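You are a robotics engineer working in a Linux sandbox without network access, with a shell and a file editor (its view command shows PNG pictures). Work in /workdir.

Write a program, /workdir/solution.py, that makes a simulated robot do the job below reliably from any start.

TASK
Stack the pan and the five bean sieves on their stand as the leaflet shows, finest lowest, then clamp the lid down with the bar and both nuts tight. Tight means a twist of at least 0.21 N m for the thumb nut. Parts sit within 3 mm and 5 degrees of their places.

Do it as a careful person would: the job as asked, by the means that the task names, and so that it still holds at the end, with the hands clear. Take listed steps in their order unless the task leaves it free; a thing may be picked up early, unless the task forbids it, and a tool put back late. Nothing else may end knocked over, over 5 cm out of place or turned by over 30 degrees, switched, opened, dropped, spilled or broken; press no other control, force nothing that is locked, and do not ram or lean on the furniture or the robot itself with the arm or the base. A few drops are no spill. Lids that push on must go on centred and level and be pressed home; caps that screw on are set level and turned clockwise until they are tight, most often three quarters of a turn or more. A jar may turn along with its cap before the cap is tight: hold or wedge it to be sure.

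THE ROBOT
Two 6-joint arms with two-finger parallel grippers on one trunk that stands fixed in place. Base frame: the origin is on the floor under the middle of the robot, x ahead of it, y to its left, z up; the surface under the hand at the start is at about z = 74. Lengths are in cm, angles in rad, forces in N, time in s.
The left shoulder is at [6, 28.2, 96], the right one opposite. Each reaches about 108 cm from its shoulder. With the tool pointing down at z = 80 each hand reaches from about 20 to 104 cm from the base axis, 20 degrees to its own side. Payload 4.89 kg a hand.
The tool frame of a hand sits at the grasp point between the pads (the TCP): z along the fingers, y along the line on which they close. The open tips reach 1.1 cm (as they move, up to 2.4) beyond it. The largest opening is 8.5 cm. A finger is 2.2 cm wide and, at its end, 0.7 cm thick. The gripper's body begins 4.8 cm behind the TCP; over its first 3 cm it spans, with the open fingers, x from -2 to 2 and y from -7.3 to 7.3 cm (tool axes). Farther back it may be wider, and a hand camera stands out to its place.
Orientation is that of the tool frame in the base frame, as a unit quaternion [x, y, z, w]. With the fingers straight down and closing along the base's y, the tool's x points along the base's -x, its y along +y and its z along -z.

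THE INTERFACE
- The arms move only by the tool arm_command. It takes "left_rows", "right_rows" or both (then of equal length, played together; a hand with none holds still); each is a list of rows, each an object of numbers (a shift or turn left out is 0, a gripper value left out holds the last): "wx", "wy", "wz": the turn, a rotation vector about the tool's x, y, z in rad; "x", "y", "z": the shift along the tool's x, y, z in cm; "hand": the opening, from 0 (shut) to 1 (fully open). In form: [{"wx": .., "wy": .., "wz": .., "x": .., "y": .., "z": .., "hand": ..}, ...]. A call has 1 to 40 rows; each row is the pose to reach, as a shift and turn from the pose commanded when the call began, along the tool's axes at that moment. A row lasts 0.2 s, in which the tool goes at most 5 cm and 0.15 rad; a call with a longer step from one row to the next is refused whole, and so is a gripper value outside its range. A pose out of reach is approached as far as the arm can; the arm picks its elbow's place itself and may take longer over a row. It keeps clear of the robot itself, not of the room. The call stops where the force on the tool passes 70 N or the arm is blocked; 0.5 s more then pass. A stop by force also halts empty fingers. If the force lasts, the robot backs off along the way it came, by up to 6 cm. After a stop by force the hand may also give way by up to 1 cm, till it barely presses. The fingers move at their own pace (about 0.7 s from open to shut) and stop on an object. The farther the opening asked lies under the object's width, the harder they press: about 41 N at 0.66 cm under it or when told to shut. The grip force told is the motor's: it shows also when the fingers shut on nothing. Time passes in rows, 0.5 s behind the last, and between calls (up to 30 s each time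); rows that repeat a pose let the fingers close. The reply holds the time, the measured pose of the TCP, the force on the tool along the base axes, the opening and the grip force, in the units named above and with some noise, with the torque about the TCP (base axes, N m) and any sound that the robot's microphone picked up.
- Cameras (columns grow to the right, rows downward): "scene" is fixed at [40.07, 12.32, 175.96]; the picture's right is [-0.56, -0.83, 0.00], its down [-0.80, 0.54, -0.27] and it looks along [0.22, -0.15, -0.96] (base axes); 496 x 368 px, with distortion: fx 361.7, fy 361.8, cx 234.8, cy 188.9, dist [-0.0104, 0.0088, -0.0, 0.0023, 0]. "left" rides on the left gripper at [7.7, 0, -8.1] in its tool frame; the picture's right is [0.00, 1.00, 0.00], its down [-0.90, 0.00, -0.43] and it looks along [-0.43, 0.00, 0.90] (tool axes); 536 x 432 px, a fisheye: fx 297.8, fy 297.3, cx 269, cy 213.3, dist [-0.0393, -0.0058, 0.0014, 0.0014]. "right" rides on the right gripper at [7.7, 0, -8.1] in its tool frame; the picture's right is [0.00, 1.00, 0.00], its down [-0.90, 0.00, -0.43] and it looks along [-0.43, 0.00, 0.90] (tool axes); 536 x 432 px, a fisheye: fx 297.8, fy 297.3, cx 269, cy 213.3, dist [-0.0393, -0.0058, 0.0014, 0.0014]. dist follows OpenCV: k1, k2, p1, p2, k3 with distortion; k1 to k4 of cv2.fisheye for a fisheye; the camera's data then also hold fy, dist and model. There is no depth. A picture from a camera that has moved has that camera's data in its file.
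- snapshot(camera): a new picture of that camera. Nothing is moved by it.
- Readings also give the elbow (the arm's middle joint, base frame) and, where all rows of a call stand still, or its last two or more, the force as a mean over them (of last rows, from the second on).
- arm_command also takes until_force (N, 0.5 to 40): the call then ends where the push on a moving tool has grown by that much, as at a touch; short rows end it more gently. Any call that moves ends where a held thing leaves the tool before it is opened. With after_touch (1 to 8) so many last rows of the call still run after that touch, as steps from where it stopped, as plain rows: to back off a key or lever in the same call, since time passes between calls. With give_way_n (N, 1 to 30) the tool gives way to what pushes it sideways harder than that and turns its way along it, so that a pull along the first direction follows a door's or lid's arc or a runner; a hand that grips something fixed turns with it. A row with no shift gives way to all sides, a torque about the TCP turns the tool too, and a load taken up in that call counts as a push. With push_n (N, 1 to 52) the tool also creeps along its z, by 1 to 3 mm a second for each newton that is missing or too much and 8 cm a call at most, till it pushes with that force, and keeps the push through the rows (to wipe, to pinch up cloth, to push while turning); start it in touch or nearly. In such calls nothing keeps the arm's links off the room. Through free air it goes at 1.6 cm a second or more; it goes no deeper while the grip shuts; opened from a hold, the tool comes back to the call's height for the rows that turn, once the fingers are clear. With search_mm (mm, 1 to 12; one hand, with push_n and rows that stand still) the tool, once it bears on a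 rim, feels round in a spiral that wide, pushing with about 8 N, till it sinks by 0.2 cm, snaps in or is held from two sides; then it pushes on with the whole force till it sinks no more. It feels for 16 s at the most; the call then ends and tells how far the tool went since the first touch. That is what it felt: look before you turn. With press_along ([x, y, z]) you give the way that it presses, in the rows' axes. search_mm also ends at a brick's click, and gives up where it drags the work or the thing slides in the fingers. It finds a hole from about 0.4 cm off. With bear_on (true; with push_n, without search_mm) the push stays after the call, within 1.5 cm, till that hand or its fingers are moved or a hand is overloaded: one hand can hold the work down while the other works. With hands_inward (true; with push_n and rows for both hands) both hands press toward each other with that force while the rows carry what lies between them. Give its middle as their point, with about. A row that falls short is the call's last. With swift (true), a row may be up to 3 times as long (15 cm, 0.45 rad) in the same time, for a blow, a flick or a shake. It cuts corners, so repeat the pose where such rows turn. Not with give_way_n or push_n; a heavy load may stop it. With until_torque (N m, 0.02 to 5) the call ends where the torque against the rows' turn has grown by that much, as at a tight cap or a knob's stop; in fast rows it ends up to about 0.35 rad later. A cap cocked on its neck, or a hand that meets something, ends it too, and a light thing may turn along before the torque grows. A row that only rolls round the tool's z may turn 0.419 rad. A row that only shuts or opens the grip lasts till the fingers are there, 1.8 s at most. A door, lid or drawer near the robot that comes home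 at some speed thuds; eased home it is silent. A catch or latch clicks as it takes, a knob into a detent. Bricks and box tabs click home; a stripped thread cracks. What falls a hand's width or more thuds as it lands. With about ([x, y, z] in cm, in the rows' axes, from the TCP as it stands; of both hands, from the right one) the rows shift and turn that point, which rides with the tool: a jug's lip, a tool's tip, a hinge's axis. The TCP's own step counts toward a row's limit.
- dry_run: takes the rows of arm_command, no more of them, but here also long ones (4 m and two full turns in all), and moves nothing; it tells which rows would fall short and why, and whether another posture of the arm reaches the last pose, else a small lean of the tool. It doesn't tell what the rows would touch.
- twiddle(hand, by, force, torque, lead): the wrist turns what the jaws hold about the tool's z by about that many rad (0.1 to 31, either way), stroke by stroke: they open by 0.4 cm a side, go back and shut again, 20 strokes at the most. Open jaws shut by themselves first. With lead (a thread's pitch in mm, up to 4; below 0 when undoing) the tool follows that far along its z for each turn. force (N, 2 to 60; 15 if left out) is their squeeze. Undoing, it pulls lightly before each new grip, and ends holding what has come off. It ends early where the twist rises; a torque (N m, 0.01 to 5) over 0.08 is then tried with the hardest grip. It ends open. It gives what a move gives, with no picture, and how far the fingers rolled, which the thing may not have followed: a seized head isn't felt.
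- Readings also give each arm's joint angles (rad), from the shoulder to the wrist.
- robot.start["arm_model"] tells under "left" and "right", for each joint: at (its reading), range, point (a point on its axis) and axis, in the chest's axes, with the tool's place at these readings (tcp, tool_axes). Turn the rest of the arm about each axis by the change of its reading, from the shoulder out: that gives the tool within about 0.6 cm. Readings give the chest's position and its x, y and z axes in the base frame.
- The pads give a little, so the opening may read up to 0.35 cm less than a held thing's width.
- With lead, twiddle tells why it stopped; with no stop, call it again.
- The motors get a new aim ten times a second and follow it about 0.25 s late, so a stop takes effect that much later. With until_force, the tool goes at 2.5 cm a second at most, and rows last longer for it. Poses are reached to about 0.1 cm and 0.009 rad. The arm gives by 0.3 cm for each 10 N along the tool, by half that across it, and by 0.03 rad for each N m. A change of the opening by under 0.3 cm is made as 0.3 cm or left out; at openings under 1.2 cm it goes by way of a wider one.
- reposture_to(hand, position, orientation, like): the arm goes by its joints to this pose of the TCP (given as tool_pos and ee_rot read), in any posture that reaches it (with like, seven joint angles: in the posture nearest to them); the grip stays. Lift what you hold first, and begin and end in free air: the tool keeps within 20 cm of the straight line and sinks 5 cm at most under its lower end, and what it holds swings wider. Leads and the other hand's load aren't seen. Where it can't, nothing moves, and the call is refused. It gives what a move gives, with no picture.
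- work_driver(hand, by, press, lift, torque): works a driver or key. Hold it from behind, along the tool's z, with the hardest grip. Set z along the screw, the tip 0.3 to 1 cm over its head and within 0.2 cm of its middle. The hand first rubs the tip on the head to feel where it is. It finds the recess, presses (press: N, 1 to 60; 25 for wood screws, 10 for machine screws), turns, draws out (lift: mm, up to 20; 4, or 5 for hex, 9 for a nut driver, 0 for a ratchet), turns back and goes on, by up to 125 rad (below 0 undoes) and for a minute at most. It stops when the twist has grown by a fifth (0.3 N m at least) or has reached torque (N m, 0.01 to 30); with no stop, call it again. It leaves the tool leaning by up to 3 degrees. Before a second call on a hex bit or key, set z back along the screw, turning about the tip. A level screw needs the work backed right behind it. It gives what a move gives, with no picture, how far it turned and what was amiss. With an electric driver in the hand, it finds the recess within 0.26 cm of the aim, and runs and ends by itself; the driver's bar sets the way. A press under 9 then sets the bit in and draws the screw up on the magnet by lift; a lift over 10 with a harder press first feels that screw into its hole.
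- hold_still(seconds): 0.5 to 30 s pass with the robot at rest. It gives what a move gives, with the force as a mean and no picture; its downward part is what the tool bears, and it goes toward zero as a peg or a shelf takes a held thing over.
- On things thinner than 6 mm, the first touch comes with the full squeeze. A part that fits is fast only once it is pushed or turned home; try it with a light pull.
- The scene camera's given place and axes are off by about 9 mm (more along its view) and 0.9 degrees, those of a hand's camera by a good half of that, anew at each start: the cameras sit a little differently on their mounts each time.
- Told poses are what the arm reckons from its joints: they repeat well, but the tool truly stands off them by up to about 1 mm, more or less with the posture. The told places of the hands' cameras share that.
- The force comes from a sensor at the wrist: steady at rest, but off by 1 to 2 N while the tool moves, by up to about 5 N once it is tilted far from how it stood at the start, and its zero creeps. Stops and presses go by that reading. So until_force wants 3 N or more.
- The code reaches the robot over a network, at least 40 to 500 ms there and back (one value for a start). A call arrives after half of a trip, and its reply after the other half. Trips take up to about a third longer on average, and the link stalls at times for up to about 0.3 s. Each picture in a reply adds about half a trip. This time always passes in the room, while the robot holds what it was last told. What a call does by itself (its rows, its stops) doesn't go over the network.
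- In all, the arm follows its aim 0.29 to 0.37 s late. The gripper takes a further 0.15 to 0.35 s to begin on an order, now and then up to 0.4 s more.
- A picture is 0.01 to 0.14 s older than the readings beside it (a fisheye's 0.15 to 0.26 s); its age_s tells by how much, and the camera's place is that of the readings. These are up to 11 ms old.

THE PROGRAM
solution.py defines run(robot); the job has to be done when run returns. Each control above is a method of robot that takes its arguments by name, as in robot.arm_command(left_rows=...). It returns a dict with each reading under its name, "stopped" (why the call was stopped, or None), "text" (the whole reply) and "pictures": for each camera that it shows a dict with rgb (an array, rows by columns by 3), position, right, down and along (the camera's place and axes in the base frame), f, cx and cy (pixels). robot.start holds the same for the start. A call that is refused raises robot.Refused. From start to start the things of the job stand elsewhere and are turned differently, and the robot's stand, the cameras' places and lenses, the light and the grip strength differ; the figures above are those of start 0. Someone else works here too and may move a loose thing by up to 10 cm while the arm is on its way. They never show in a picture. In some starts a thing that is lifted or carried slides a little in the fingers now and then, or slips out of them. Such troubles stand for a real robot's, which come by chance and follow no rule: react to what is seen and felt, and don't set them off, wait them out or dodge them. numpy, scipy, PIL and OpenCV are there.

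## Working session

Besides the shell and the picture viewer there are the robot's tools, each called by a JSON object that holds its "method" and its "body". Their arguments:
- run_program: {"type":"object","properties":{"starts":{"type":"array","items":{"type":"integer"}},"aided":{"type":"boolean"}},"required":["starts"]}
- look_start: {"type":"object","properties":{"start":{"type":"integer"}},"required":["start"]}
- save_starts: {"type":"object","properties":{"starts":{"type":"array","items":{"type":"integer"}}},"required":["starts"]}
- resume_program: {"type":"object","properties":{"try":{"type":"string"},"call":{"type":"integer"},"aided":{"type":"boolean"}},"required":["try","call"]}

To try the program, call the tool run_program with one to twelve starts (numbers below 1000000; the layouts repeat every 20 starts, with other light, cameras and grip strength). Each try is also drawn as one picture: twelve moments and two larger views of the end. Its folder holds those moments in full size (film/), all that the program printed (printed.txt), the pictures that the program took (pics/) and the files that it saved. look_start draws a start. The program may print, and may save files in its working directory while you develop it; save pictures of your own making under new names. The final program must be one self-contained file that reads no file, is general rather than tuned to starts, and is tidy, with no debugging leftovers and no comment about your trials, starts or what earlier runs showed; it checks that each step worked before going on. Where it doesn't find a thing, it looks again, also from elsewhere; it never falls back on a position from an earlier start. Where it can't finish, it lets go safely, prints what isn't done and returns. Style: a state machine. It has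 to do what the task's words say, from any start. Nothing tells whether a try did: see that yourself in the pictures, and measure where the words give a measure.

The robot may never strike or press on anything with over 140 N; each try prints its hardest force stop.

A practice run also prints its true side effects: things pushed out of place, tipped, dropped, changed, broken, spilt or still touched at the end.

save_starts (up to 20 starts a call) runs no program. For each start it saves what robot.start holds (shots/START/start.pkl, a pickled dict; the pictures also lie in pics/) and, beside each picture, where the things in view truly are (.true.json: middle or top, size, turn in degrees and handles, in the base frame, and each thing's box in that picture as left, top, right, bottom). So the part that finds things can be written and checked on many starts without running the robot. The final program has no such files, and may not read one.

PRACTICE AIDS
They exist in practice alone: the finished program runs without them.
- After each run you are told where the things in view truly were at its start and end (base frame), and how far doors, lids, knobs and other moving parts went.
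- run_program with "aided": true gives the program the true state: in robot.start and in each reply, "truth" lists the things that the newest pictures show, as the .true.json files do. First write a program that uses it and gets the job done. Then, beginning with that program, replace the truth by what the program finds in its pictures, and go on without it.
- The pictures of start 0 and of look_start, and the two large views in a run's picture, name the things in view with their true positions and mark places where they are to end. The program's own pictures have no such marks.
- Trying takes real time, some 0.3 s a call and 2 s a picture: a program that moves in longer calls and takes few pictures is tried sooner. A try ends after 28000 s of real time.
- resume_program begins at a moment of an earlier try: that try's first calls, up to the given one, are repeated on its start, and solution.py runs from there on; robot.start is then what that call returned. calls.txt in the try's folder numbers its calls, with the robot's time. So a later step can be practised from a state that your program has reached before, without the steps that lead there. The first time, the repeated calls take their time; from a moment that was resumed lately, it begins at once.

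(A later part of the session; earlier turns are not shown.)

```bash
cd /workdir && cat src/e_job.py
```

```text
# ---------------------------------------------------------------- the job

BENCH = ((26, 100), (-64, 40))                                  # where loose parts are looked for
DEPTH = {"ring": 4.0, "lid": 4.1, "bar": 2.65, "nut": 2.8}      # height of the TCP over the foot of a gripped part
GIRTH = {"ring": 0.45, "lid": 1.8, "bar": 3.4, "nut": 2.95}     # opening when it is gripped
SLACK = {"ring": 1.6, "lid": 1.8, "bar": 1.0, "nut": 1.3}       # further opening on the way down to it
LEAD = 0.125 / (2 * np.pi)                                      # a nut's advance for each rad
TIGHT, TIGHTEN_TO = 0.21, 0.32                                  # N m
ATTEMPTS = 6


class Job:
    """The state machine: each state is a method that does one step and returns the next state."""

    def __init__(self, robot):
        self.arms = [Arm(robot, "left"), Arm(robot, "right")]
        self.stand, self.bar = stand(), bar()
        self.nuts = [nut("first nut"), nut("second nut")]
        self.layers = [pan(), *(sieve(name, hue) for name, hue in SIEVES.items()), lid()]
        self.order = [*self.layers, self.bar, *self.nuts]
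        self.seats = {part: frame((0, 0, PLATE + PITCH * level)) for level, part in enumerate(self.layers)}
        self.seats[self.bar] = raised(self.seats[self.layers[-1]], LID_TOP - 0.05)
        for side, part in zip((-1, 1), self.nuts):
            self.seats[part] = frame((side * ROD, 0, ROD_TOP - 0.4))
        self.placed, self.tight = [], False
        self.attempts = {}
        self.arm, self.part = self.arms[1], self.order[0]
        self.hold = None                # where the part lies in the tool's frame while it is held
        self.goal = None                # where the part is to go
        self.rods = {}                  # for each nut, the arm that put it on and where that arm has the rod

    def run(self):
        state = self.survey
        while state is not None:
            print('==', state.__name__, self.part.name, self.arm.side, 't', self.arm.robot.clock, 'call', self.arm.robot.n)  # dbg
            try:
                state = state()
            except (Trouble, self.arm.robot.Refused) as trouble:
                print(f"{self.part.name}: {trouble}")
                self.attempts[self.part] = self.attempts.get(self.part, 0) + 1
                if state == self.give_up:
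                    break
                state = self.recover if self.attempts[self.part] < ATTEMPTS else self.give_up
        left = [part.name for part in self.order if part not in self.placed]
        if left or not self.tight:
            print("Not done: " + (f"not in place: {', '.join(left)}; " if left else "") + "the nuts are not both tight.")
        else:
            print("Done: pan, sieves and lid are stacked, and the bar is clamped with both nuts tight.")

    # ------------------------------------------------------------ keeping track of things

    def others(self, part=None):
        return [other for other in (self.stand, *self.order) if other is not part and other.pose is not None]

    def seat(self, part):
        return self.stand.pose @ self.seats[part]

    def put_stand(self, pose):
        self.stand.pose = pose
        for part in self.placed:
            part.pose = self.seat(part)

    def look(self):
        view = self.arm.look()
        if self.hold is not None:
            self.part.pose = view.hand @ self.hold
        return view

    def find(self, part, views, area=BENCH):
        """Look for a loose part in the views; sets its pose and returns whether it was found."""
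        others = self.others(part)
        least = 0.3 if part.name == "pan" else 0.4
        best = (least, None)
        for view in views:
            own = [other for other in views if other.arm is view.arm and view.arm.calibrated]
            for certainty, pose in sightings(view, part, area, others):
                if len(own) > 1:
                    pose = fit(own, part, pose, others, 0.3)
                    certainty *= min(1.0, (agreement(own, part, pose, others) or 0.0) / 0.7) ** 2
                if part.pose is not None and apart(pose, part.pose) < 1.5:
                    certainty += 0.15
                best = max(best, (certainty, pose), key=lambda entry: entry[0])
            if best[0] > 0.55:
                break
        print('      find', part.name, '%.2f' % best[0], fmt(best[1]) if best[1] is not None else None)  # dbg
        if best[1] is not None:
            part.pose = best[1]
        return best[1] is not None

    def find_near(self, part, view, span=12):
        x, y = part.pose[:2, 3]
        return self.find(part, [view], ((x - span, x + span), (y - span, y + span)))

    def search(self, part):
        """Look for a part from one place after another, with either hand."""
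        spots = [((x, side * y, 110), heading) for heading in (np.pi, 0.6 * np.pi, 1.4 * np.pi)
                 for x, y in ((64, 14), (68, 34), (46, 30)) for side in (-1, 1)]
        spots.sort(key=lambda spot: (spot[1] != np.pi, (spot[0][1] > 0) != (self.arm.side == "left")))
        if part.pose is not None:
            x, y = part.pose[:2, 3]
            spots.insert(0, ((np.clip(x - 3, 42, 80), np.clip(y, -40, 35), 108), np.pi))
        for position, heading in spots:
            self.use(self.arms[int(position[1] < 0)])
            self.travel(self.arm.within_reach(hand_pose(position, heading)), opening=Arm.OPEN)
            if self.find(part, [self.look()]):
                return
        self.attempts[self.part] = self.attempts.get(self.part, 0) + 2
        raise Trouble(f"the {part.name} is nowhere to be seen")

    def watch_stand(self, view):
        """Bring the stand's pose up to date; returns False if the view shows that it has gone."""
        others = self.others(self.stand)
        pose = fit([view], self.stand, self.stand.pose, others, 0.4)
        match = agreement([view], self.stand, pose, others)
        print('      stand', fmt(pose), match)  # dbg
        if match is None:
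            return True
        if match < 0.55:
            before, loose = self.stand.pose, [other for other in others if other not in self.placed]
            x, y = before[:2, 3]
            found = sightings(view, self.stand, ((x - 12, x + 12), (y - 12, y + 12)), loose)
            if not found:
                return False
            pose = max(found, key=lambda entry: entry[0])[1]
            if pose[:2, 0] @ before[:2, 0] < 0:
                pose = pose @ frame(turn=np.pi * UP)
        self.put_stand(pose)
        return True

    # ------------------------------------------------------------ planning

    def clearance(self, arm, pose, opening, part):
        """The least gap between the hand and the other parts, on the way down to a pose."""
        points = arm.underside(pose, opening)
        return min(solid.distance(carry(inverse(other.pose), points)).min() for other in self.others(part)
                   for solid in other.solids if not solid.hole and solid.high - solid.low > 0.1)

    def cost(self, arm, pose, opening, part):
        """How awkward a pose of the hand is; infinite if it will not do."""
        if not arm.reaches(pose):
            return np.inf
        gap = self.clearance(arm, pose, opening, part)
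        if gap < 0.1:
            return np.inf
        _, stretch, knuckle = arm.posture(raised(pose, 10))
        return (3 / gap * (gap < 3) + 0.25 * arm.roll_at(pose) ** 2 + 0.03 * stretch + 0.4 * max(0, stretch - 74)
                + 0.4 * max(0, -52 - knuckle[1]))

    def grasps(self, part):
        """The poses in which a hand can take a part from where it is."""
        headings = np.arange(24) * np.pi / 12 if part.round else yaw_of(part.pose) + np.array([0, np.pi])
        offsets = {"ring": [(0, side * (RING - WALL / 2), 0) for side in (-1, 1)],
                   "bar": [(x, 0, 0) for x in (0, -2, 2, -4, 4, -6, 6)]}.get(part.kind, [(0, 0, 0)])
        return [(hand_pose(part.pose[:3, 3] + DEPTH[part.kind] * UP, heading) @ frame(offset), 0.5 * abs(offset[0]))
                for heading in headings for offset in offsets]

    def deliveries(self, arm, part, hold, goal):
        """(cost, pose) for the ways in which a hand can bring a held part to a goal, the best first."""
        turn = yaw_of(goal) - heading_and_lean(goal @ inverse(hold))[0]
        turns = turn + np.arange(12) * np.pi / 6 if part.round else (0, np.pi)
        poses = [goal @ frame(turn=angle * UP) @ inverse(hold) for angle in turns]
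        opening = GIRTH[part.kind] + SLACK[part.kind]
        return sorted(((self.cost(arm, pose, opening, part), pose) for pose in poses), key=lambda entry: entry[0])

    def plan(self, part, goal, arms):
        """The best (arm, grasp) for bringing a part to a goal, or None."""
        best = (np.inf, None)
        for arm in arms:
            ends = {}
            for grasp, extra in self.grasps(part):
                cost = extra + self.cost(arm, grasp, GIRTH[part.kind] + SLACK[part.kind], part) + 1.5 * (arm is not self.arm)
                if cost < best[0]:
                    hold = inverse(grasp) @ part.pose
                    key = tuple(hold[:2, 3].round(1) + 0.0)
                    if key not in ends:
                        ends[key] = self.deliveries(arm, part, hold, goal)
                    cost += min(end + 0.4 * abs(arm.roll_at(pose) - arm.roll_at(grasp)) for end, pose in ends[key])
                    best = min(best, (cost, (arm, grasp)), key=lambda entry: entry[0])
        return best[1]

    def free_spot(self, part, near):
        """A place on the table, in reach of both hands, where the part can be put down."""
        spots = [upright(x, y, TABLE, np.pi / 2) for x in range(38, 64, 3) for y in range(-36, 16, 3)]
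        gaps = [min(other.solids[0].distance(carry(inverse(other.pose), spot[None, :3, 3]))[0]
                    - 3 * (other is self.stand) for other in self.others(part)) for spot in spots]
        need = max(part.solids[0].half) + 5
        return min(zip(spots, gaps), key=lambda entry: 20 * max(0, need - entry[1]) + apart(entry[0], near))[0]

    # ------------------------------------------------------------ moving

    def move(self, *targets, **options):
        stopped = self.arm.go(*targets, **options)
        if stopped:
            raise Trouble(f"the {self.arm.side} arm stopped: {stopped}")

    def travel(self, target, **options):
        self.move(*self.arm.route(target), **options)

    def park(self, arm):
        rest = hand_pose((40, -46 * arm.sign, 108), np.pi)
        if apart(arm.pose, rest) > 2 and arm.go(*arm.route(rest)):
            raise Trouble(f"the {arm.side} arm stopped: {arm.stopped}")

    def use(self, arm):
        self.park(self.arms[arm is self.arms[0]])
        self.arm = arm

    def gripping(self):
        girth = GIRTH[self.part.kind]
        return girth - 0.3 < self.arm.width < girth + 0.5

    def check_hold(self):
        """Look at the held part, note where it lies in the fingers, and return the view."""
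        view = self.look()
        hold = in_hand(view, self.part, self.hold) if self.gripping() else None
        if hold is None:
            raise Trouble("it is not in the hand as it should be")
        self.hold, self.part.pose = hold, view.hand @ hold
        return view

    def let_go(self):
        self.arm.grip(GIRTH[self.part.kind] + SLACK[self.part.kind])
        self.hold = None

    def rise(self, height=TRAVEL):
        if self.arm.position[2] < height - 0.3:
            self.move(self.arm.within_reach(raised(self.arm.pose, height - self.arm.position[2])))

    # ------------------------------------------------------------ states

    def survey(self):
        """Look over the bench with both hands, and let each measure its camera round the stand."""
        views = []
        for x, y, z in ((54, 26, 114), (70, 30, 108)):
            routes = [arm.route(hand_pose((x, -arm.sign * y, z), np.pi)) for arm in self.arms]
            if go_together(self.arms, routes, Arm.OPEN):
                raise Trouble("the arms stopped on their way to look round")
            views += [arm.look() for arm in self.arms]
        if not self.find(self.stand, views):
            self.search(self.stand)
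        for arm in self.arms:
            self.use(arm)
            spot = self.stand.pose[:2, 3] + 7 * unit(arm.base[:2] - self.stand.pose[:2, 3])
            ahead = np.pi + arm.posture(hand_pose((*spot, TRAVEL), np.pi))[0]
            for turn, back, z in ((-1.7, 0, 104), (-0.6, 5, 112), (0.6, 0, 104), (1.7, 2, 108)):
                self.travel(arm.within_reach(hand_pose((spot[0] - back, spot[1], z), ahead + turn)))
                views.insert(0, arm.look())
            own = [view for view in views if view.arm is arm]
            marks = [part for part in (self.stand, *self.layers[1:-1], self.bar) if self.confirm(part, own)]
            for part, pose in zip(marks, calibrate(arm, own, marks, self.others)):
                part.pose = pose
            print('      mount', arm.side, arm.mount.round(4), [part.name for part in marks], fmt(self.stand.pose))  # dbg
            if self.stand not in marks or (agreement(own[:4], self.stand, self.stand.pose, self.others(self.stand)) or 0) < 0.6:
                arm.mount, self.stand.pose = np.zeros(6), None
                raise Trouble(f"the {arm.side} camera could not be measured")
            arm.calibrated = True
        for part in sorted(self.order, key=lambda part: part.name == "pan"):
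            if part.pose is None:
                self.find(part, views)
        return self.approach

    def confirm(self, part, views):
        if part.pose is None:
            return self.find(part, views)
        return any(self.find_near(part, view, 3) for view in views)

    def approach(self):
        """Go over the next part until it is seen to lie where the grasp was planned."""
        part = self.part = next(part for part in self.order if part not in self.placed)
        if part.pose is None:
            self.search(part)
        opening = GIRTH[part.kind] + SLACK[part.kind]
        for _ in range(5):
            self.goal = self.seat(part)
            choice = self.plan(part, self.goal, self.arms)
            if choice is None:
                self.goal = self.free_spot(part, self.stand.pose)
                choice = self.plan(part, self.goal, self.arms)
            if choice is None:
                raise Trouble("no hand can get at it")
            arm, grasp = choice
            self.use(arm)
            planned, hover = part.pose, arm.within_reach(raised(grasp, 9))
            self.travel(hover, opening=opening)
            view = self.look()
            if not self.find_near(part, view):
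                self.search(part)
                continue
            if part.round:
                shift = shifted(np.eye(4), part.pose[:3, 3] - planned[:3, 3])
            else:
                if part.pose[:2, 0] @ planned[:2, 0] < 0:
                    part.pose = part.pose @ frame(turn=np.pi * UP)
                shift = part.pose @ inverse(planned)
            self.grasp = shift @ grasp
            print('      grasp', arm.side, fmt(self.grasp), 'moved %.2f' % apart(self.grasp, grasp), 'gap %.2f' % self.clearance(arm, self.grasp, opening, part))  # dbg
            if apart(self.grasp, grasp) < 1.2 and abs(wrap(yaw_of(self.grasp) - yaw_of(grasp))) < 0.1:
                return self.take
        raise Trouble("it does not stay where it is seen")

    def take(self):
        """Go down, grip the part and lift it."""
        arm, part = self.arm, self.part
        self.move(raised(self.grasp, 6), raised(self.grasp, 3), speed=2.5)
        if arm.touch(self.grasp, speed=0.5):
            raise Trouble("the fingers met something on the way down")
        arm.grip(0)
        print('      grip', arm.width, arm.force, fmt(arm.pose))  # dbg
        if not self.gripping():
            raise Trouble("the fingers did not close on it")
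        self.hold = inverse(arm.pose) @ part.pose
        self.hold[:2, 3] = (inverse(self.grasp) @ part.pose)[:2, 3]
        self.check_hold()
        self.move(raised(self.grasp, 2), speed=1.0)
        self.rise()
        self.check_hold()
        return self.sight if self.goal[2, 3] > TABLE + 1 else self.set_down

    def delivery(self):
        """The pose of the hand that puts the held part at its goal."""
        arm = self.arm
        cost, pose = min(self.deliveries(arm, self.part, self.hold, self.goal),
                         key=lambda entry: entry[0] + 0.4 * abs(arm.roll_at(entry[1]) - arm.roll))
        if not np.isfinite(cost):
            raise Trouble("the hand cannot bring it to its place")
        return pose

    def aim(self, pose):
        """The delivery pose, corrected for a new goal or hold."""
        exact = self.goal @ inverse(self.hold)
        turn = heading_and_lean(pose)[0] - heading_and_lean(exact)[0]
        turn = turn if self.part.round else np.pi * np.round(turn / np.pi)
        return self.goal @ frame(turn=turn * UP) @ inverse(self.hold)

    def sight(self):
        """Bring the camera over the place where the part goes, and measure that place."""
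        arm, part = self.arm, self.part
        for _ in range(3):
            self.goal = self.seat(part)
            self.release = self.delivery()
            beside = {"ring": (-3, 0, 0), "lid": (-7.5, 0, 0), "bar": (0, -6 * arm.sign * np.sign(self.release[1, 1] + self.release[0, 1]), 0), "nut": (-3, 0, 0)}[part.kind]
            self.travel(arm.within_reach(raised(self.release @ frame(beside), TRAVEL - self.release[2, 3])), speed=3.5)
            view, before = self.check_hold(), self.stand.pose
            if self.watch_stand(view) and apart(before, self.stand.pose) < 1.5:
                self.goal = self.measure_seat(view)
                return self.lower
        raise Trouble("the stand is not where it was")

    def measure_seat(self, view):
        """Where the part has to go, by the thing that it will rest on or pass over."""
        part, seat = self.part, self.seat(self.part)
        if part.kind == "nut":
            tip = self.rod_tip(view, self.seats[part][0, 3])
            return seat if tip is None else upright(*tip, seat[2, 3])
        if part.kind == "bar":
            tips = [self.rod_tip(view, x) for x in (-ROD, ROD)]
            return seat
        if not self.placed:
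            return seat
        below = self.placed[-1]
        others = self.others(below)
        others = [other for other in others if other not in self.placed]
        pose = fit([view], below, below.pose, others, 0.3)
        match = agreement([view], below, pose, others)
        print('      below', below.name, fmt(pose), match, 'off', (pose - below.pose)[:2, 3].round(2))  # dbg
        if match is None or match < 0.55:
            return seat
        off = pose[:3, 3] - below.pose[:3, 3]
        return shifted(seat, off - unit(off) * min(0.03, np.linalg.norm(off)))

    def rod_tip(self, view, x):
        tip, guess = rod_tip(), self.stand.pose @ frame((x, 0, ROD_TOP))
        pose = fit([view], tip, guess, [self.part], 0.25)
        match = agreement([view], tip, pose, [self.part])
        print('      rod', x, fmt(pose), match, 'off', (pose - guess)[:2, 3].round(2))  # dbg
        return pose[:2, 3] if match is not None and match > 0.55 else None

    def lower(self):
        """Lower the part on to its seat, and feel that it gets all the way down."""
        arm, part = self.arm, self.part
        entry = {"ring": SPIGOT, "lid": SPIGOT, "bar": 2.3, "nut": 0.4}[part.kind]
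        self.release = self.aim(self.release)
        near = raised(self.release, entry + 3.5)
        self.move(*arm.route(near, arm.position[2]), speed=3.5)
        view = self.check_hold()
        self.watch_stand(view); self.measure_seat(view)  # dbg
        self.release = self.aim(self.release)
        self.move(raised(self.release, entry + 2), raised(self.release, entry + 0.6), speed=1.2)
        arm.rest()
        print('      over', (arm.pose - self.release)[:3, 3].round(2), arm.force)  # dbg
        touched = arm.touch(raised(self.release, -0.6), speed=0.25)
        short = arm.position[2] - self.release[2, 3]
        print('      touched', touched, 'short %.2f' % short, (arm.pose - self.release)[:2, 3].round(2), arm.force)  # dbg
        if touched and short > 0.22:
            arm.send([row()] * 3, push_n=8, search_mm=4)
            short = arm.position[2] - self.release[2, 3]
            print('      searched', 'short %.2f' % short, (arm.pose - self.release)[:2, 3].round(2), arm.force)  # dbg
        if not touched or short > 0.22 or not self.gripping():
            raise Trouble("it did not go down on to its seat")
        if part.kind == "nut":
            return self.start_thread
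        self.let_go()
        part.pose = self.goal
        return self.inspect

    def seated(self, view, part):
        others = [other for other in self.others(part) if other not in self.placed]
        pose = fit([view], part, self.seat(part), others, 0.3)
        pose = settle([view], part, pose, others, level_freedom(part) + (0, 0, 0.3, 0.05, 0.05, 0))
        error, match = inverse(self.seat(part)) @ pose, agreement([view], part, pose, others)
        print('      seated', part.name, fmt(error), match)  # dbg
        return (match or 0) > 0.45 and np.linalg.norm(error[:2, 3]) < 0.4 and abs(error[2, 3]) < 0.45 and tilt_of(error) < 0.06

    def inspect(self):
        """See from above that the part has stayed on its seat."""
        self.rise()
        view = self.look()
        self.watch_stand(view)
        if not self.seated(view, self.part):
            raise Trouble("it does not sit right")
        self.placed.append(self.part)
        self.put_stand(self.stand.pose)
        return self.approach

    def start_thread(self):
        """Turn the nut on to the rod under a light push, and pull to feel that the thread has caught."""
        arm, part = self.arm, self.part
        for _ in range(4):
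            axis = arm.pose @ self.hold
            sense = min(2.6, Arm.ROLL - 0.05 - arm.roll)
            if sense > 1:
                self.move(raised(axis @ frame(turn=-sense / 2 * UP) @ inverse(self.hold), -0.15),
                          raised(axis @ frame(turn=-sense * UP) @ inverse(self.hold), -0.2), until_torque=0.15)
                arm.rest()
                rest, low = arm.force[2], arm.pose
                arm.send([row((0, 0, -0.15)), row((0, 0, -0.3)), *[row((0, 0, -0.35))] * 3])
                print('      pull', rest, arm.force, (arm.pose - low)[:3, 3].round(2), low[2, 3], arm.twist)  # dbg
                caught = arm.force[2] < -3 and arm.position[2] - low[2, 3] < 0.2
                arm.send([row((0, 0, 0.25))] * 2)
                if caught:
                    self.rods[part] = (arm, (arm.pose @ self.hold)[:3, 3])
                    self.hold = None
                    self.placed.append(part)
                    self.put_stand(self.stand.pose)
                    return self.run_down
            arm.spin(0.1 - Arm.ROLL - arm.roll, GIRTH["nut"] + 1, wait=4)
            self.move(hand_pose((arm.pose @ self.hold)[:3, 3] + DEPTH["nut"] * UP, heading_and_lean(arm.pose)[0]))
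            arm.grip(0)
            self.hold = frame((0, 0, DEPTH["nut"]), (np.pi, 0, 0))
        raise Trouble("its thread does not catch")

    def regrip(self, part):
        """Open, wind the wrist back and close on the nut again, centred on its rod."""
        arm, axis = self.rods[part]
        arm.spin(0.05 - Arm.ROLL - arm.roll, GIRTH["nut"] + 1, wait=4)
        self.move(hand_pose(axis + DEPTH["nut"] * UP, heading_and_lean(arm.pose)[0]), speed=1.0)

    def stroke(self, part):
        """One turn of the wrist with the nut; returns whether the nut came down on the bar."""
        arm, axis = self.rods[part]
        self.regrip(part)
        angle, start = Arm.ROLL - 0.05 - arm.roll, arm.roll
        stopped = arm.spin(angle, GIRTH["nut"] - 0.35, LEAD * angle, wait=4, until_torque=0.08)
        axis[2] -= LEAD * (arm.roll - start)
        print('      stroke %.2f' % (arm.roll - start), axis.round(2), arm.force, arm.twist, arm.width, stopped)  # dbg
        return stopped is not None

    def run_down(self):
        """Spin the nut down: the first to just over the bar, so that the bar stays level, the second on to it."""
        part = self.part
        first = part is self.nuts[0]
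        bar_top = self.seat(self.bar)[2, 3] + BAR_HEIGHT
        for _ in range(12):
            if (first and self.rods[part][1][2] < bar_top + 0.15) or self.stroke(part):
                break
        else:
            raise Trouble("it does not come down on the bar")
        self.leave_nut()
        return self.approach if first else self.tighten

    def leave_nut(self):
        self.arm.grip(GIRTH["nut"] + 1.2)
        self.rise()

    def tighten(self):
        """Tighten the nuts in turn, until each is found still tight after the other."""
        for part in self.nuts * 2:
            self.part = part
            arm, axis = self.rods[part]
            self.use(arm)
            over = hand_pose(axis + DEPTH["nut"] * UP, np.pi + arm.posture(arm.pose)[0] + 2.5)
            self.travel(over, opening=GIRTH["nut"] + 1.2, speed=3.0)
            for _ in range(6):
                if self.stroke(part):
                    break
            for i in range(30):  # dbg
                arm.spin(0.05, 0, wait=3 * (i == 0)); arm.rest()  # dbg
                print('      torque', round(arm.roll, 3), arm.twist, arm.force, arm.position)  # dbg
                if abs(arm.twist) > 0.33 or arm.roll > 2.85: break  # dbg
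            self.leave_nut()
        self.tight = True
        return self.finish

    def finish(self):
        self.rise()
        self.look()
        for arm in self.arms:
            self.park(arm)
        return None

    def set_down(self):
        """Put the held part down on a free spot of the table, to be taken afresh."""
        arm = self.arm
        self.goal = self.free_spot(self.part, self.stand.pose)
        release = self.delivery()
        self.travel(raised(release, 3), speed=3.5)
        arm.touch(raised(release, -1), speed=0.4)
        self.let_go()
        self.part.pose = self.goal
        self.rise()
        return self.approach

    def recover(self):
        """After a mishap: get the hand clear, and find out where the part is."""
        arm, part = self.arm, self.part
        arm.rest()
        if not all(arm.calibrated for arm in self.arms):
            return self.survey
        if self.hold is not None and self.gripping():
            self.rise()
            return self.set_down
        self.let_go()
        self.rise()
        if part in self.placed:
            return self.run_down
        return self.approach

    def give_up(self):
        if self.hold is not None and self.gripping():
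            self.rise()
            self.set_down()
        self.let_go()
        return self.finish()


def run(robot):
    Job(robot).run()
```

```bash
cd /workdir && ls runs && cat runs/008_start0/printed.txt | cut -c1-190 | sed -n 1,400p | awk 'NR<=30 || NR>=105' | head -220
```

```text
002_start12
003_start0
004_start0
005_start0
006_start0
007_start1
007_start10
007_start12
007_start15
007_start16
007_start2
007_start3
007_start7
008_start0
008_start2
008_start3
008_start5
009_start0
010_start0
011_start11
== survey pan right t 0.0 call 0
      find stand 0.64 (69.22 -9.15 74.00 t 0.0 0.0 y 85.7)
      find stand 0.85 (69.31 -8.87 74.00 t 0.0 0.0 y 86.1)
      find blue 0.58 (71.47 18.37 74.00 t 0.0 0.0 y 0.0)
      find green 0.70 (67.41 -46.29 74.00 t 0.0 0.0 y 0.0)
      find yellow 0.78 (86.10 21.27 74.00 t 0.0 0.0 y 0.0)
      find orange 0.69 (83.96 1.79 74.00 t 0.0 0.0 y 0.0)
      find red 0.69 (55.06 15.12 74.00 t 0.0 0.0 y 0.0)
      find bar 0.80 (57.79 -13.46 74.00 t 0.0 0.0 y 90.6)
      mount left [ 0.4412 -0.4784  0.4563 -0.0045 -0.0075 -0.0021] ['stand', 'blue', 'green', 'yellow', 'orange', 'red', 'bar'] (69.04 -8.89 74.00 t 0.0 0.0 y 85.9)
      find stand 0.71 (68.84 -8.60 74.00 t 0.0 0.0 y 85.9)
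      find blue 0.40 None
      find blue 0.56 (71.78 19.38 74.00 t 0.0 0.0 y 0.0)
      find green 0.40 None
      find green 0.40 None
      find green 0.77 (68.21 -46.66 74.00 t 0.0 0.0 y 0.0)
      find yellow 0.94 (85.79 22.13 74.00 t 0.0 0.0 y 0.0)
      find orange 0.95 (83.56 2.28 74.00 t 0.0 0.0 y 0.0)
      find red 0.94 (54.34 15.74 74.00 t 0.0 0.0 y 0.0)
      find bar 0.95 (57.28 -13.25 74.00 t 0.0 0.0 y 90.9)
      mount right [ 0.0619 -0.0923  0.6311  0.0149 -0.0076  0.0038] ['stand', 'blue', 'green', 'yellow', 'orange', 'red', 'bar'] (69.11 -9.08 74.00 t 0.0 0.0 y 85.9)
      find lid 0.80 (83.64 -14.60 74.00 t 0.0 0.0 y 0.0)
      find first nut 0.64 (53.36 0.76 74.00 t 0.0 0.0 y 0.0)
      find second nut 0.61 (41.58 -21.68 74.00 t 0.0 0.0 y 0.0)
      find pan 0.52 (68.52 -28.67 74.00 t 0.0 0.0 y 0.0)
== approach pan right t 56.5 call 36
      find pan 0.71 (68.56 -28.62 74.00 t 0.0 0.0 y 0.0)
      grasp right (64.08 -26.03 78.00 t 0.0 0.0 y -120.0) moved 0.07 gap 3.55
== take pan right t 68.1 call 39
      grip 0.45 [-0.07 -0.28  0.34] (64.16 -26.07 78.00 t 0.1 -0.1 y -120.0)
== inspect yellow left t 222.6 call 136
      stand (69.06 -8.89 74.00 t 0.0 0.0 y 86.0) 0.9482071713147411
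      seated yellow (0.06 0.02 0.03 t 0.3 -0.0 y 0.0) 0.9802631578947368
== approach yellow left t 225.8 call 139
      find orange 0.90 (83.55 1.64 74.00 t 0.0 0.0 y 0.0)
      grasp left (80.97 6.12 78.00 t 0.0 0.0 y -150.0) moved 0.24 gap 3.17
== take orange left t 232.8 call 142
      grip 0.45 [ 0.13 -1.63  2.21] (80.99 6.15 77.96 t -0.0 0.1 y -150.1)
      in hand orange (-0.07 -5.06 3.95 t -0.1 0.1 y -150.1) 0.99 | loose (-0.06 -5.02 3.89 t -0.0 0.1 y -150.1) 1.00 
      in hand orange (-0.09 -5.08 3.94 t -0.1 0.1 y -150.1) 1.00 | loose (-0.08 -5.05 3.91 t -0.0 -0.1 y -150.1) 1.00 
== sight orange left t 246.3 call 151
      in hand orange (-0.09 -5.05 3.94 t -0.1 0.1 y -150.1) 0.97 | loose (-0.10 -5.04 3.93 t 0.2 -0.1 y -150.1) 0.97 
      stand (69.06 -8.90 74.00 t 0.0 0.0 y 86.0) 0.7784615384615384
      below yellow (69.02 -8.83 84.40 t 0.0 0.0 y 86.0) 0.9895833333333334 off [-0.03  0.07]
== lower orange left t 249.9 call 154
      in hand orange (-0.11 -5.05 3.94 t -0.1 0.1 y -150.1) 0.94 | loose (-0.11 -5.01 3.89 t 0.1 -0.1 y -150.1) 0.94 
      stand (69.13 -8.88 74.00 t 0.0 0.0 y 85.9) 0.8312236286919831
      below yellow (69.05 -8.77 84.40 t 0.0 0.0 y 85.9) 0.9629629629629629 off [-0.08  0.11]
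      over [-0.   -0.01  1.42] [ 0.37 -0.25 -0.17]
   [160 t=259.2 arm_command stopped: stopped in row 11 (left hand): the force on the tool changed by as much as was asked; the commanded pose now lies on the row's line, as far along as the 
      touched True short 0.01 [ 0.01 -0.02] [ 1.  -0.2  2.4]
== inspect orange left t 261.2 call 161
      stand (69.07 -8.90 74.00 t 0.0 0.0 y 85.9) 0.8293413173652695
      seated orange (0.00 0.06 -0.02 t -0.0 0.2 y -0.0) 0.868421052631579
== approach orange left t 264.1 call 164
      find red 0.88 (54.99 14.72 74.00 t 0.0 0.0 y 0.0)
      grasp left (52.41 19.20 78.00 t 0.0 0.0 y -150.0) moved 0.16 gap 12.59
== take red left t 269.1 call 167
      grip 0.45 [ 0.41 -0.83  1.18] (52.46 19.22 78.01 t -0.1 -0.0 y -150.2)
      in hand red (-0.11 -5.03 4.00 t 0.1 0.0 y -150.2) 1.00 | loose (-0.11 -5.02 3.97 t 0.2 0.0 y -150.2) 0.99 
      in hand red (-0.14 -5.05 4.01 t 0.1 0.0 y -150.2) 1.00 | loose (-0.15 -5.05 3.99 t 0.3 -0.1 y -150.2) 1.00 
== sight red left t 282.2 call 176
      in hand red (-0.13 -5.03 4.01 t 0.1 0.0 y -150.2) 0.96 | loose (-0.14 -5.01 3.99 t 0.3 -0.2 y -150.2) 0.95 
      stand (69.05 -8.89 74.00 t 0.0 0.0 y 86.0) 0.84375
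      below orange (69.01 -8.89 87.20 t 0.0 0.0 y 86.0) 0.8571428571428571 off [-0.04  0.01]
== lower red left t 286.6 call 179
      in hand red (-0.15 -5.04 4.00 t 0.1 0.0 y -150.2) 0.94 | loose (-0.14 -5.01 3.95 t 0.3 -0.0 y -150.2) 0.93 
      stand (69.09 -8.89 74.00 t 0.0 0.0 y 85.8) 0.8185053380782918
      below orange (69.01 -8.85 87.20 t 0.0 0.0 y 85.8) 0.6 off [-0.08  0.03]
      over [-0.01 -0.03  1.4 ] [ 0.66 -1.12 -0.01]
   [185 t=295.8 arm_command stopped: stopped in row 11 (left hand): the force on the tool changed by as much as was asked; the commanded pose now lies on the row's line, as far along as the 
      touched True short 0.00 [0.02 0.02] [ 0.9 -0.8  1.3]
== inspect red left t 298.0 call 186
      stand (69.06 -8.90 74.00 t 0.0 0.0 y 85.9) 0.8545454545454545
      seated red (-0.03 -0.02 -0.03 t 0.1 0.5 y -0.0) 0.8226950354609929
== approach red left t 300.9 call 189
      find lid 0.95 (83.58 -14.54 74.00 t 0.0 0.0 y 0.0)
      grasp right (83.58 -14.54 78.10 t 0.0 0.0 y -150.0) moved 0.08 gap 3.09
== take lid right t 310.5 call 193
      grip 1.79 [-0.16 -0.2   0.57] (83.50 -14.54 78.14 t 0.1 -0.2 y -150.0)
      in hand lid (-0.09 -0.05 4.13 t 0.1 -0.2 y -150.0) 0.89 | loose (-0.08 -0.06 4.03 t 0.2 -0.1 y -150.0) 0.95 
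      in hand lid (-0.09 -0.03 4.12 t 0.1 -0.2 y -150.0) 0.89 | loose (-0.06 -0.04 4.02 t -0.2 -0.1 y -150.0) 0.95 
== sight lid right t 323.8 call 202
      in hand lid (-0.10 -0.04 4.12 t 0.1 -0.2 y -150.0) 0.84 | loose (-0.08 -0.06 4.03 t -0.0 -0.1 y -150.0) 0.89 
      stand (69.06 -9.04 74.00 t 0.0 0.0 y 85.9) 0.8699186991869918
      below red (69.04 -9.04 90.00 t 0.0 0.0 y 85.9) 1.0 off [-0.02 -0.  ]
== lower lid right t 327.2 call 205
      in hand lid (-0.05 -0.08 4.11 t 0.1 -0.2 y -150.0) 0.92 | loose (-0.05 -0.09 4.05 t 0.1 0.0 y -150.0) 0.95 
      stand (69.12 -9.10 74.00 t 0.0 0.0 y 85.9) 0.9099099099099099
      below red (69.09 -9.10 90.00 t 0.0 0.0 y 85.9) None off [-0.03  0.01]
      over [ 0.01 -0.04  1.39] [-0.19 -0.55 -0.57]
   [211 t=336.1 arm_command stopped: stopped in row 10 (right hand): the force on the tool changed by as much as was asked; the commanded pose now lies on the row's line, as far along as the
      touched True short 0.01 [-0.05  0.  ] [ 0.3 -0.4  0.9]
== inspect lid right t 338.1 call 212
      stand (69.11 -9.08 74.00 t 0.0 0.0 y 86.0) 0.8934426229508197
      seated lid (0.04 0.09 0.08 t -0.1 0.2 y 0.0) 0.8727272727272727
== approach lid right t 340.8 call 215
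      find bar 0.95 (57.71 -13.51 74.00 t 0.0 0.0 y 90.5)
      grasp right (57.73 -15.51 76.65 t 0.0 0.0 y -89.5) moved 0.09 gap 0.50
== take bar right t 346.1 call 218
      grip 3.39 [-0.21 -0.21  0.78] (57.73 -15.52 76.71 t 0.2 0.0 y -89.5)
      in hand bar (-2.04 -0.02 2.70 t -0.0 -0.2 y 180.0) 0.97 | loose (-2.03 -0.02 2.64 t -0.1 -0.2 y 180.0) 0.96 
      in hand bar (-2.03 -0.01 2.69 t -0.0 -0.2 y 180.0) 1.00 | loose (-2.02 -0.02 2.65 t -0.1 -0.1 y 180.0) 0.99 
== sight bar right t 359.2 call 227
      in hand bar (-2.05 -0.03 2.69 t -0.0 -0.2 y 180.0) 0.98 | loose (-2.05 -0.03 2.68 t 0.1 0.0 y 180.0) 0.98 
      stand (69.06 -9.05 74.00 t 0.0 0.0 y 85.9) None
      rod -7.6 (68.42 -16.50 96.30 t 0.0 0.0 y 86.0) 0.3548387096774194 off [-0.15  0.15]
      rod 7.6 (69.64 -1.50 96.30 t 0.0 0.0 y 86.0) None off [0. 0.]
== lower bar right t 362.2 call 230
      in hand bar (-2.07 0.00 2.68 t -0.1 -0.2 y -180.0) 0.97 | loose (-2.07 -0.00 2.64 t -0.1 0.0 y -180.0) 0.96 
      stand (69.09 -9.01 74.00 t 0.0 0.0 y 85.8) None
      rod -7.6 (68.57 -16.66 96.30 t 0.0 0.0 y 86.0) None off [0. 0.]
      rod 7.6 (69.64 -1.50 96.30 t 0.0 0.0 y 86.0) None off [0. 0.]
      over [0.03 0.04 2.9 ] [-0.04 -0.52 -1.31]
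   [236 t=372.4 arm_command stopped: stopped in row 15 (right hand): the force on the tool changed by as much as was asked; the commanded pose now lies on the row's line, as far along as the
      touched True short 0.09 [-0.    0.07] [0.1 0.7 0.9]
== inspect bar right t 374.4 call 237
      stand (69.06 -9.06 74.00 t 0.0 0.0 y 85.9) None
      seated bar (-0.01 0.05 -0.02 t -0.3 0.1 y 0.2) 0.9119496855345912
== approach bar right t 377.1 call 240
      find first nut 0.88 (53.37 0.78 74.00 t 0.0 0.0 y 0.0)
      grasp right (53.37 0.78 76.80 t 0.0 0.0 y -165.0) moved 0.03 gap 6.98
== take first nut right t 382.8 call 243
      grip 2.88 [-0.03 -0.57  0.15] (53.34 0.82 76.82 t -0.0 0.1 y -164.7)
      in hand first nut (-0.10 -0.06 2.82 t -0.0 0.1 y -164.7) 0.95 | loose (-0.09 -0.07 2.80 t 0.4 0.3 y -164.7) 0.97 
      in hand first nut (-0.12 -0.05 2.82 t -0.0 0.1 y -164.7) 0.87 | loose (-0.12 -0.06 2.81 t 0.4 0.6 y -164.7) 0.89 
== sight first nut right t 395.6 call 252
      in hand first nut (-0.11 -0.05 2.82 t -0.0 0.1 y -164.7) 0.94 | loose (-0.11 -0.06 2.82 t 0.4 0.5 y -164.7) 0.92 
      stand (69.09 -9.07 74.00 t 0.0 0.0 y 86.0) 0.8896551724137931
      rod -7.6 (68.50 -16.64 96.30 t 0.0 0.0 y 86.0) 0.9032258064516129 off [-0.07  0.01]
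== lower first nut right t 399.8 call 255
      in hand first nut (-0.12 -0.06 2.82 t -0.0 0.1 y -164.7) 0.90 | loose (-0.12 -0.07 2.82 t 0.2 0.6 y -164.7) 0.87 
      stand (69.13 -9.09 74.00 t 0.0 0.0 y 85.9) 0.8229166666666666
      rod -7.6 (68.52 -16.66 96.30 t 0.0 0.0 y 85.9) 0.9354838709677419 off [-0.07  0.01]
      over [0.03 0.04 0.96] [ 0.02 -0.54 -0.25]
   [261 t=407.9 arm_command stopped: stopped in row 7 (right hand): the force on the tool changed by as much as was asked; the commanded pose now lies on the row's line, as far along as the 
      touched True short 0.12 [0.09 0.01] [ 1.   0.  -1.1]
== start_thread first nut right t 407.9 call 261
      pull -1.46 [-0.07 -0.18 -0.85] [ 0.11 -0.11  0.48] 98.79 0.01
      pull 3.36 [-0.39 -0.22 -0.59] [-0.02  0.01  0.26] 98.83 0.0
      pull 4.76 [-0.32 -0.19 -5.08] [0. 0. 0.] 98.79 -0.01
== run_down first nut right t 451.6 call 279
      stroke 5.60 [ 68.48 -16.59  95.88] [-0.2 -0.1  0.4] 0.03 2.91 None
      stroke 5.61 [ 68.48 -16.59  95.77] [ 0.  -0.5  0.2] 0.02 2.97 None
      stroke 5.60 [ 68.48 -16.59  95.66] [-0.3 -0.3  0.5] 0.05 3.0 None
      stroke 5.60 [ 68.48 -16.59  95.54] [ 0.4 -0.2  0.3] 0.02 2.91 None
      stroke 5.59 [ 68.48 -16.59  95.43] [0.3 0.1 0.5] 0.03 2.97 None
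      stroke 5.59 [ 68.48 -16.59  95.32] [-0.1 -0.2  0.2] 0.03 3.0 None
== approach first nut right t 527.5 call 299
      find second nut 0.87 (41.61 -21.69 74.00 t 0.0 0.0 y 0.0)
      grasp right (41.61 -21.69 76.80 t 0.0 0.0 y -165.0) moved 0.03 gap 16.88
== take second nut right t 536.6 call 303
      grip 2.91 [-0.14 -0.28  0.45] (41.60 -21.68 76.82 t 0.0 -0.1 y -164.9)
      in hand second nut (-0.08 -0.06 2.82 t 0.0 -0.1 y -164.9) 0.95 | loose (-0.09 -0.07 2.82 t 0.6 0.3 y -164.9) 0.95 
      in hand second nut (-0.06 -0.06 2.82 t 0.0 -0.1 y -164.9) 0.88 | loose (-0.07 -0.06 2.82 t 0.5 0.0 y -164.9) 0.92 
== sight second nut right t 549.9 call 312
      in hand second nut (-0.07 -0.07 2.82 t 0.0 -0.1 y -164.9) 0.92 | loose (-0.09 -0.08 2.83 t 0.4 0.2 y -164.9) 0.92 
      stand (69.11 -9.09 74.00 t 0.0 0.0 y 85.9) None
      rod 7.6 (69.59 -1.48 96.30 t 0.0 0.0 y 85.9) 1.0 off [-0.09  0.03]
== lower second nut right t 554.8 call 315
      in hand second nut (-0.07 -0.04 2.82 t 0.0 -0.1 y -164.9) 0.92 | loose (-0.09 -0.05 2.83 t 0.5 0.3 y -164.9) 0.94 
      stand (69.12 -9.05 74.00 t 0.0 0.0 y 85.9) 0.8034682080924855
      rod 7.6 (69.64 -1.45 96.30 t 0.0 0.0 y 85.9) 0.9032258064516129 off [-0.01  0.01]
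      over [-0.03 -0.    0.99] [ 0.15 -0.3  -0.31]
   [321 t=563.1 arm_command stopped: stopped in row 8 (right hand): the force on the tool changed by as much as was asked; the commanded pose now lies on the row's line, as far along as the 
      touched True short 0.09 [0.05 0.07] [2.4 2.3 1.3]
== start_thread second nut right t 563.1 call 321
      pull 3.19 [-2.17  1.48 -2.76] [0.01 0.   0.  ] 98.76 -0.01
      pull 4.82 [ 0.08 -0.25 -2.2 ] [0.   0.   0.01] 98.64 -0.03
      pull 4.75 [-0.1   0.02 -4.63] [0. 0. 0.] 98.54 -0.02
== run_down second nut right t 606.6 call 339
      stroke 5.61 [69.56 -1.43 95.63] [ 0.6 -0.4 -0.1] 0.04 2.91 None
      stroke 5.60 [69.56 -1.43 95.52] [ 0.1 -0.3  0. ] 0.04 2.97 None
      stroke 5.59 [69.56 -1.43 95.41] [0.6 3.8 0.6] 0.03 3.0 None
      stroke 5.61 [69.56 -1.43 95.29] [0.9 2.2 0. ] 0.05 2.91 None
      stroke 5.60 [69.56 -1.43 95.18] [2.2 2.1 0.1] 0.04 2.97 None
   [357 t=678.2 arm_command stopped: stopped in row 13 (right hand): the torque grew by the amount asked; the commanded pose is now the measured one]
      stroke 2.59 [69.56 -1.43 95.13] [-0.4  0.6  0.3] -0.05 3.0 stopped in row 13 (right hand): the torque grew by the amount asked; the commanded pose is now the measured one
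== tighten second nut right t 681.7 call 359
   [363 t=692.9 arm_command stopped: stopped in row 7 (right hand): the torque grew by the amount asked; the commanded pose is now the measured one]
      stroke 0.91 [ 68.48 -16.59  95.3 ] [-0.5 -0.5  0.6] -0.04 2.91 stopped in row 7 (right hand): the torque grew by the amount asked; the commanded pose is now the measured one
      torque -1.847 0.05 [ 0.04 -0.19  0.  ] [ 68.51 -16.62  98.13]
      torque -1.794 0.04 [ 0.04 -0.4   0.2 ] [ 68.51 -16.62  98.13]
      torque -1.749 0.05 [-0.14 -0.46  0.04] [ 68.51 -16.62  98.13]
      torque -1.696 0.05 [-0.15 -0.63  0.19] [ 68.51 -16.62  98.13]
      torque -1.646 0.06 [-0.18 -0.45  0.08] [ 68.5  -16.62  98.13]
      torque -1.597 0.05 [-0.01 -0.52  0.03] [ 68.5  -16.62  98.12]
      torque -1.545 0.05 [ 0.  -0.4  0.2] [ 68.5  -16.63  98.12]
      torque -1.501 0.07 [ 0.03 -0.83  0.18] [ 68.5  -16.63  98.12]
      torque -1.449 0.07 [-0.03 -0.45  0.22] [ 68.49 -16.63  98.12]
      torque -1.4 0.06 [ 0.06 -0.56  0.17] [ 68.49 -16.63  98.12]
      torque -1.347 0.06 [ 0.02 -0.42 -0.03] [ 68.49 -16.63  98.12]
      torque -1.295 0.07 [ 0.03 -0.34  0.26] [ 68.48 -16.63  98.12]
      torque -1.248 0.06 [ 0.23 -0.38  0.49] [ 68.48 -16.63  98.12]
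      torque -1.197 0.07 [ 0.11 -0.53  0.54] [ 68.48 -16.63  98.11]
      torque -1.147 0.07 [-0.02 -0.07  0.71] [ 68.47 -16.63  98.11]
      torque -1.096 0.06 [ 0.53 -0.34  0.39] [ 68.47 -16.63  98.11]
      torque -1.047 0.03 [ 0.23 -0.49  0.18] [ 68.47 -16.63  98.11]
      torque -1.0 0.07 [ 0.04 -0.29  0.52] [ 68.47 -16.62  98.11]
      torque -0.949 0.13 [ 0.41 -0.4   0.7 ] [ 68.46 -16.63  98.09]
      torque -0.897 0.1 [-0.11 -0.33  0.56] [ 68.46 -16.63  98.09]
      torque -0.846 0.04 [-0.15 -0.35  0.52] [ 68.46 -16.63  98.09]
      torque -0.799 0.01 [ 0.13 -0.27  0.54] [ 68.45 -16.63  98.09]
      torque -0.749 0.05 [-3.15  1.14  0.19] [ 68.46 -16.63  98.08]
      torque -0.702 0.1 [-3.21  1.65  0.52] [ 68.45 -16.63  98.08]
      torque -0.649 0.09 [-3.22  1.79  0.42] [ 68.45 -16.63  98.08]
      torque -0.599 0.13 [-3.44  1.85  0.32] [ 68.45 -16.63  98.08]
      torque -0.553 0.05 [-3.72  1.87  0.18] [ 68.45 -16.63  98.08]
      torque -0.504 0.14 [-3.83  2.13  0.5 ] [ 68.45 -16.63  98.07]
      torque -0.454 0.07 [-4.09  2.08  0.24] [ 68.45 -16.63  98.07]
      torque -0.401 0.14 [-4.19  1.65  0.37] [ 68.46 -16.62  98.07]
   [429 t=771.9 arm_command stopped: stopped in row 6 (right hand): the torque grew by the amount asked; the commanded pose is now the measured one]
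      stroke 0.02 [69.56 -1.43 95.13] [ 0.1 -0.2  0.2] -0.16 2.88 stopped in row 6 (right hand): the torque grew by the amount asked; the commanded pose is now the measured one
      torque -2.752 0.1 [ 0.39 -0.61  0.69] [69.55 -1.4  97.99]
      torque -2.697 0.0 [ 0.31 -0.21  0.32] [69.55 -1.39 97.98]
      torque -2.648 0.07 [ 0.2  -0.27  0.54] [69.55 -1.39 97.98]
      torque -2.599 0.1 [ 0.54 -0.57  0.52] [69.56 -1.4  97.98]
      torque -2.55 0.08 [ 0.17 -0.44  0.24] [69.55 -1.39 97.98]
      torque -2.501 0.11 [ 0.25 -0.13  0.36] [69.55 -1.39 97.98]
      torque -2.449 0.15 [ 0.08 -0.21  0.51] [69.56 -1.39 97.98]
```

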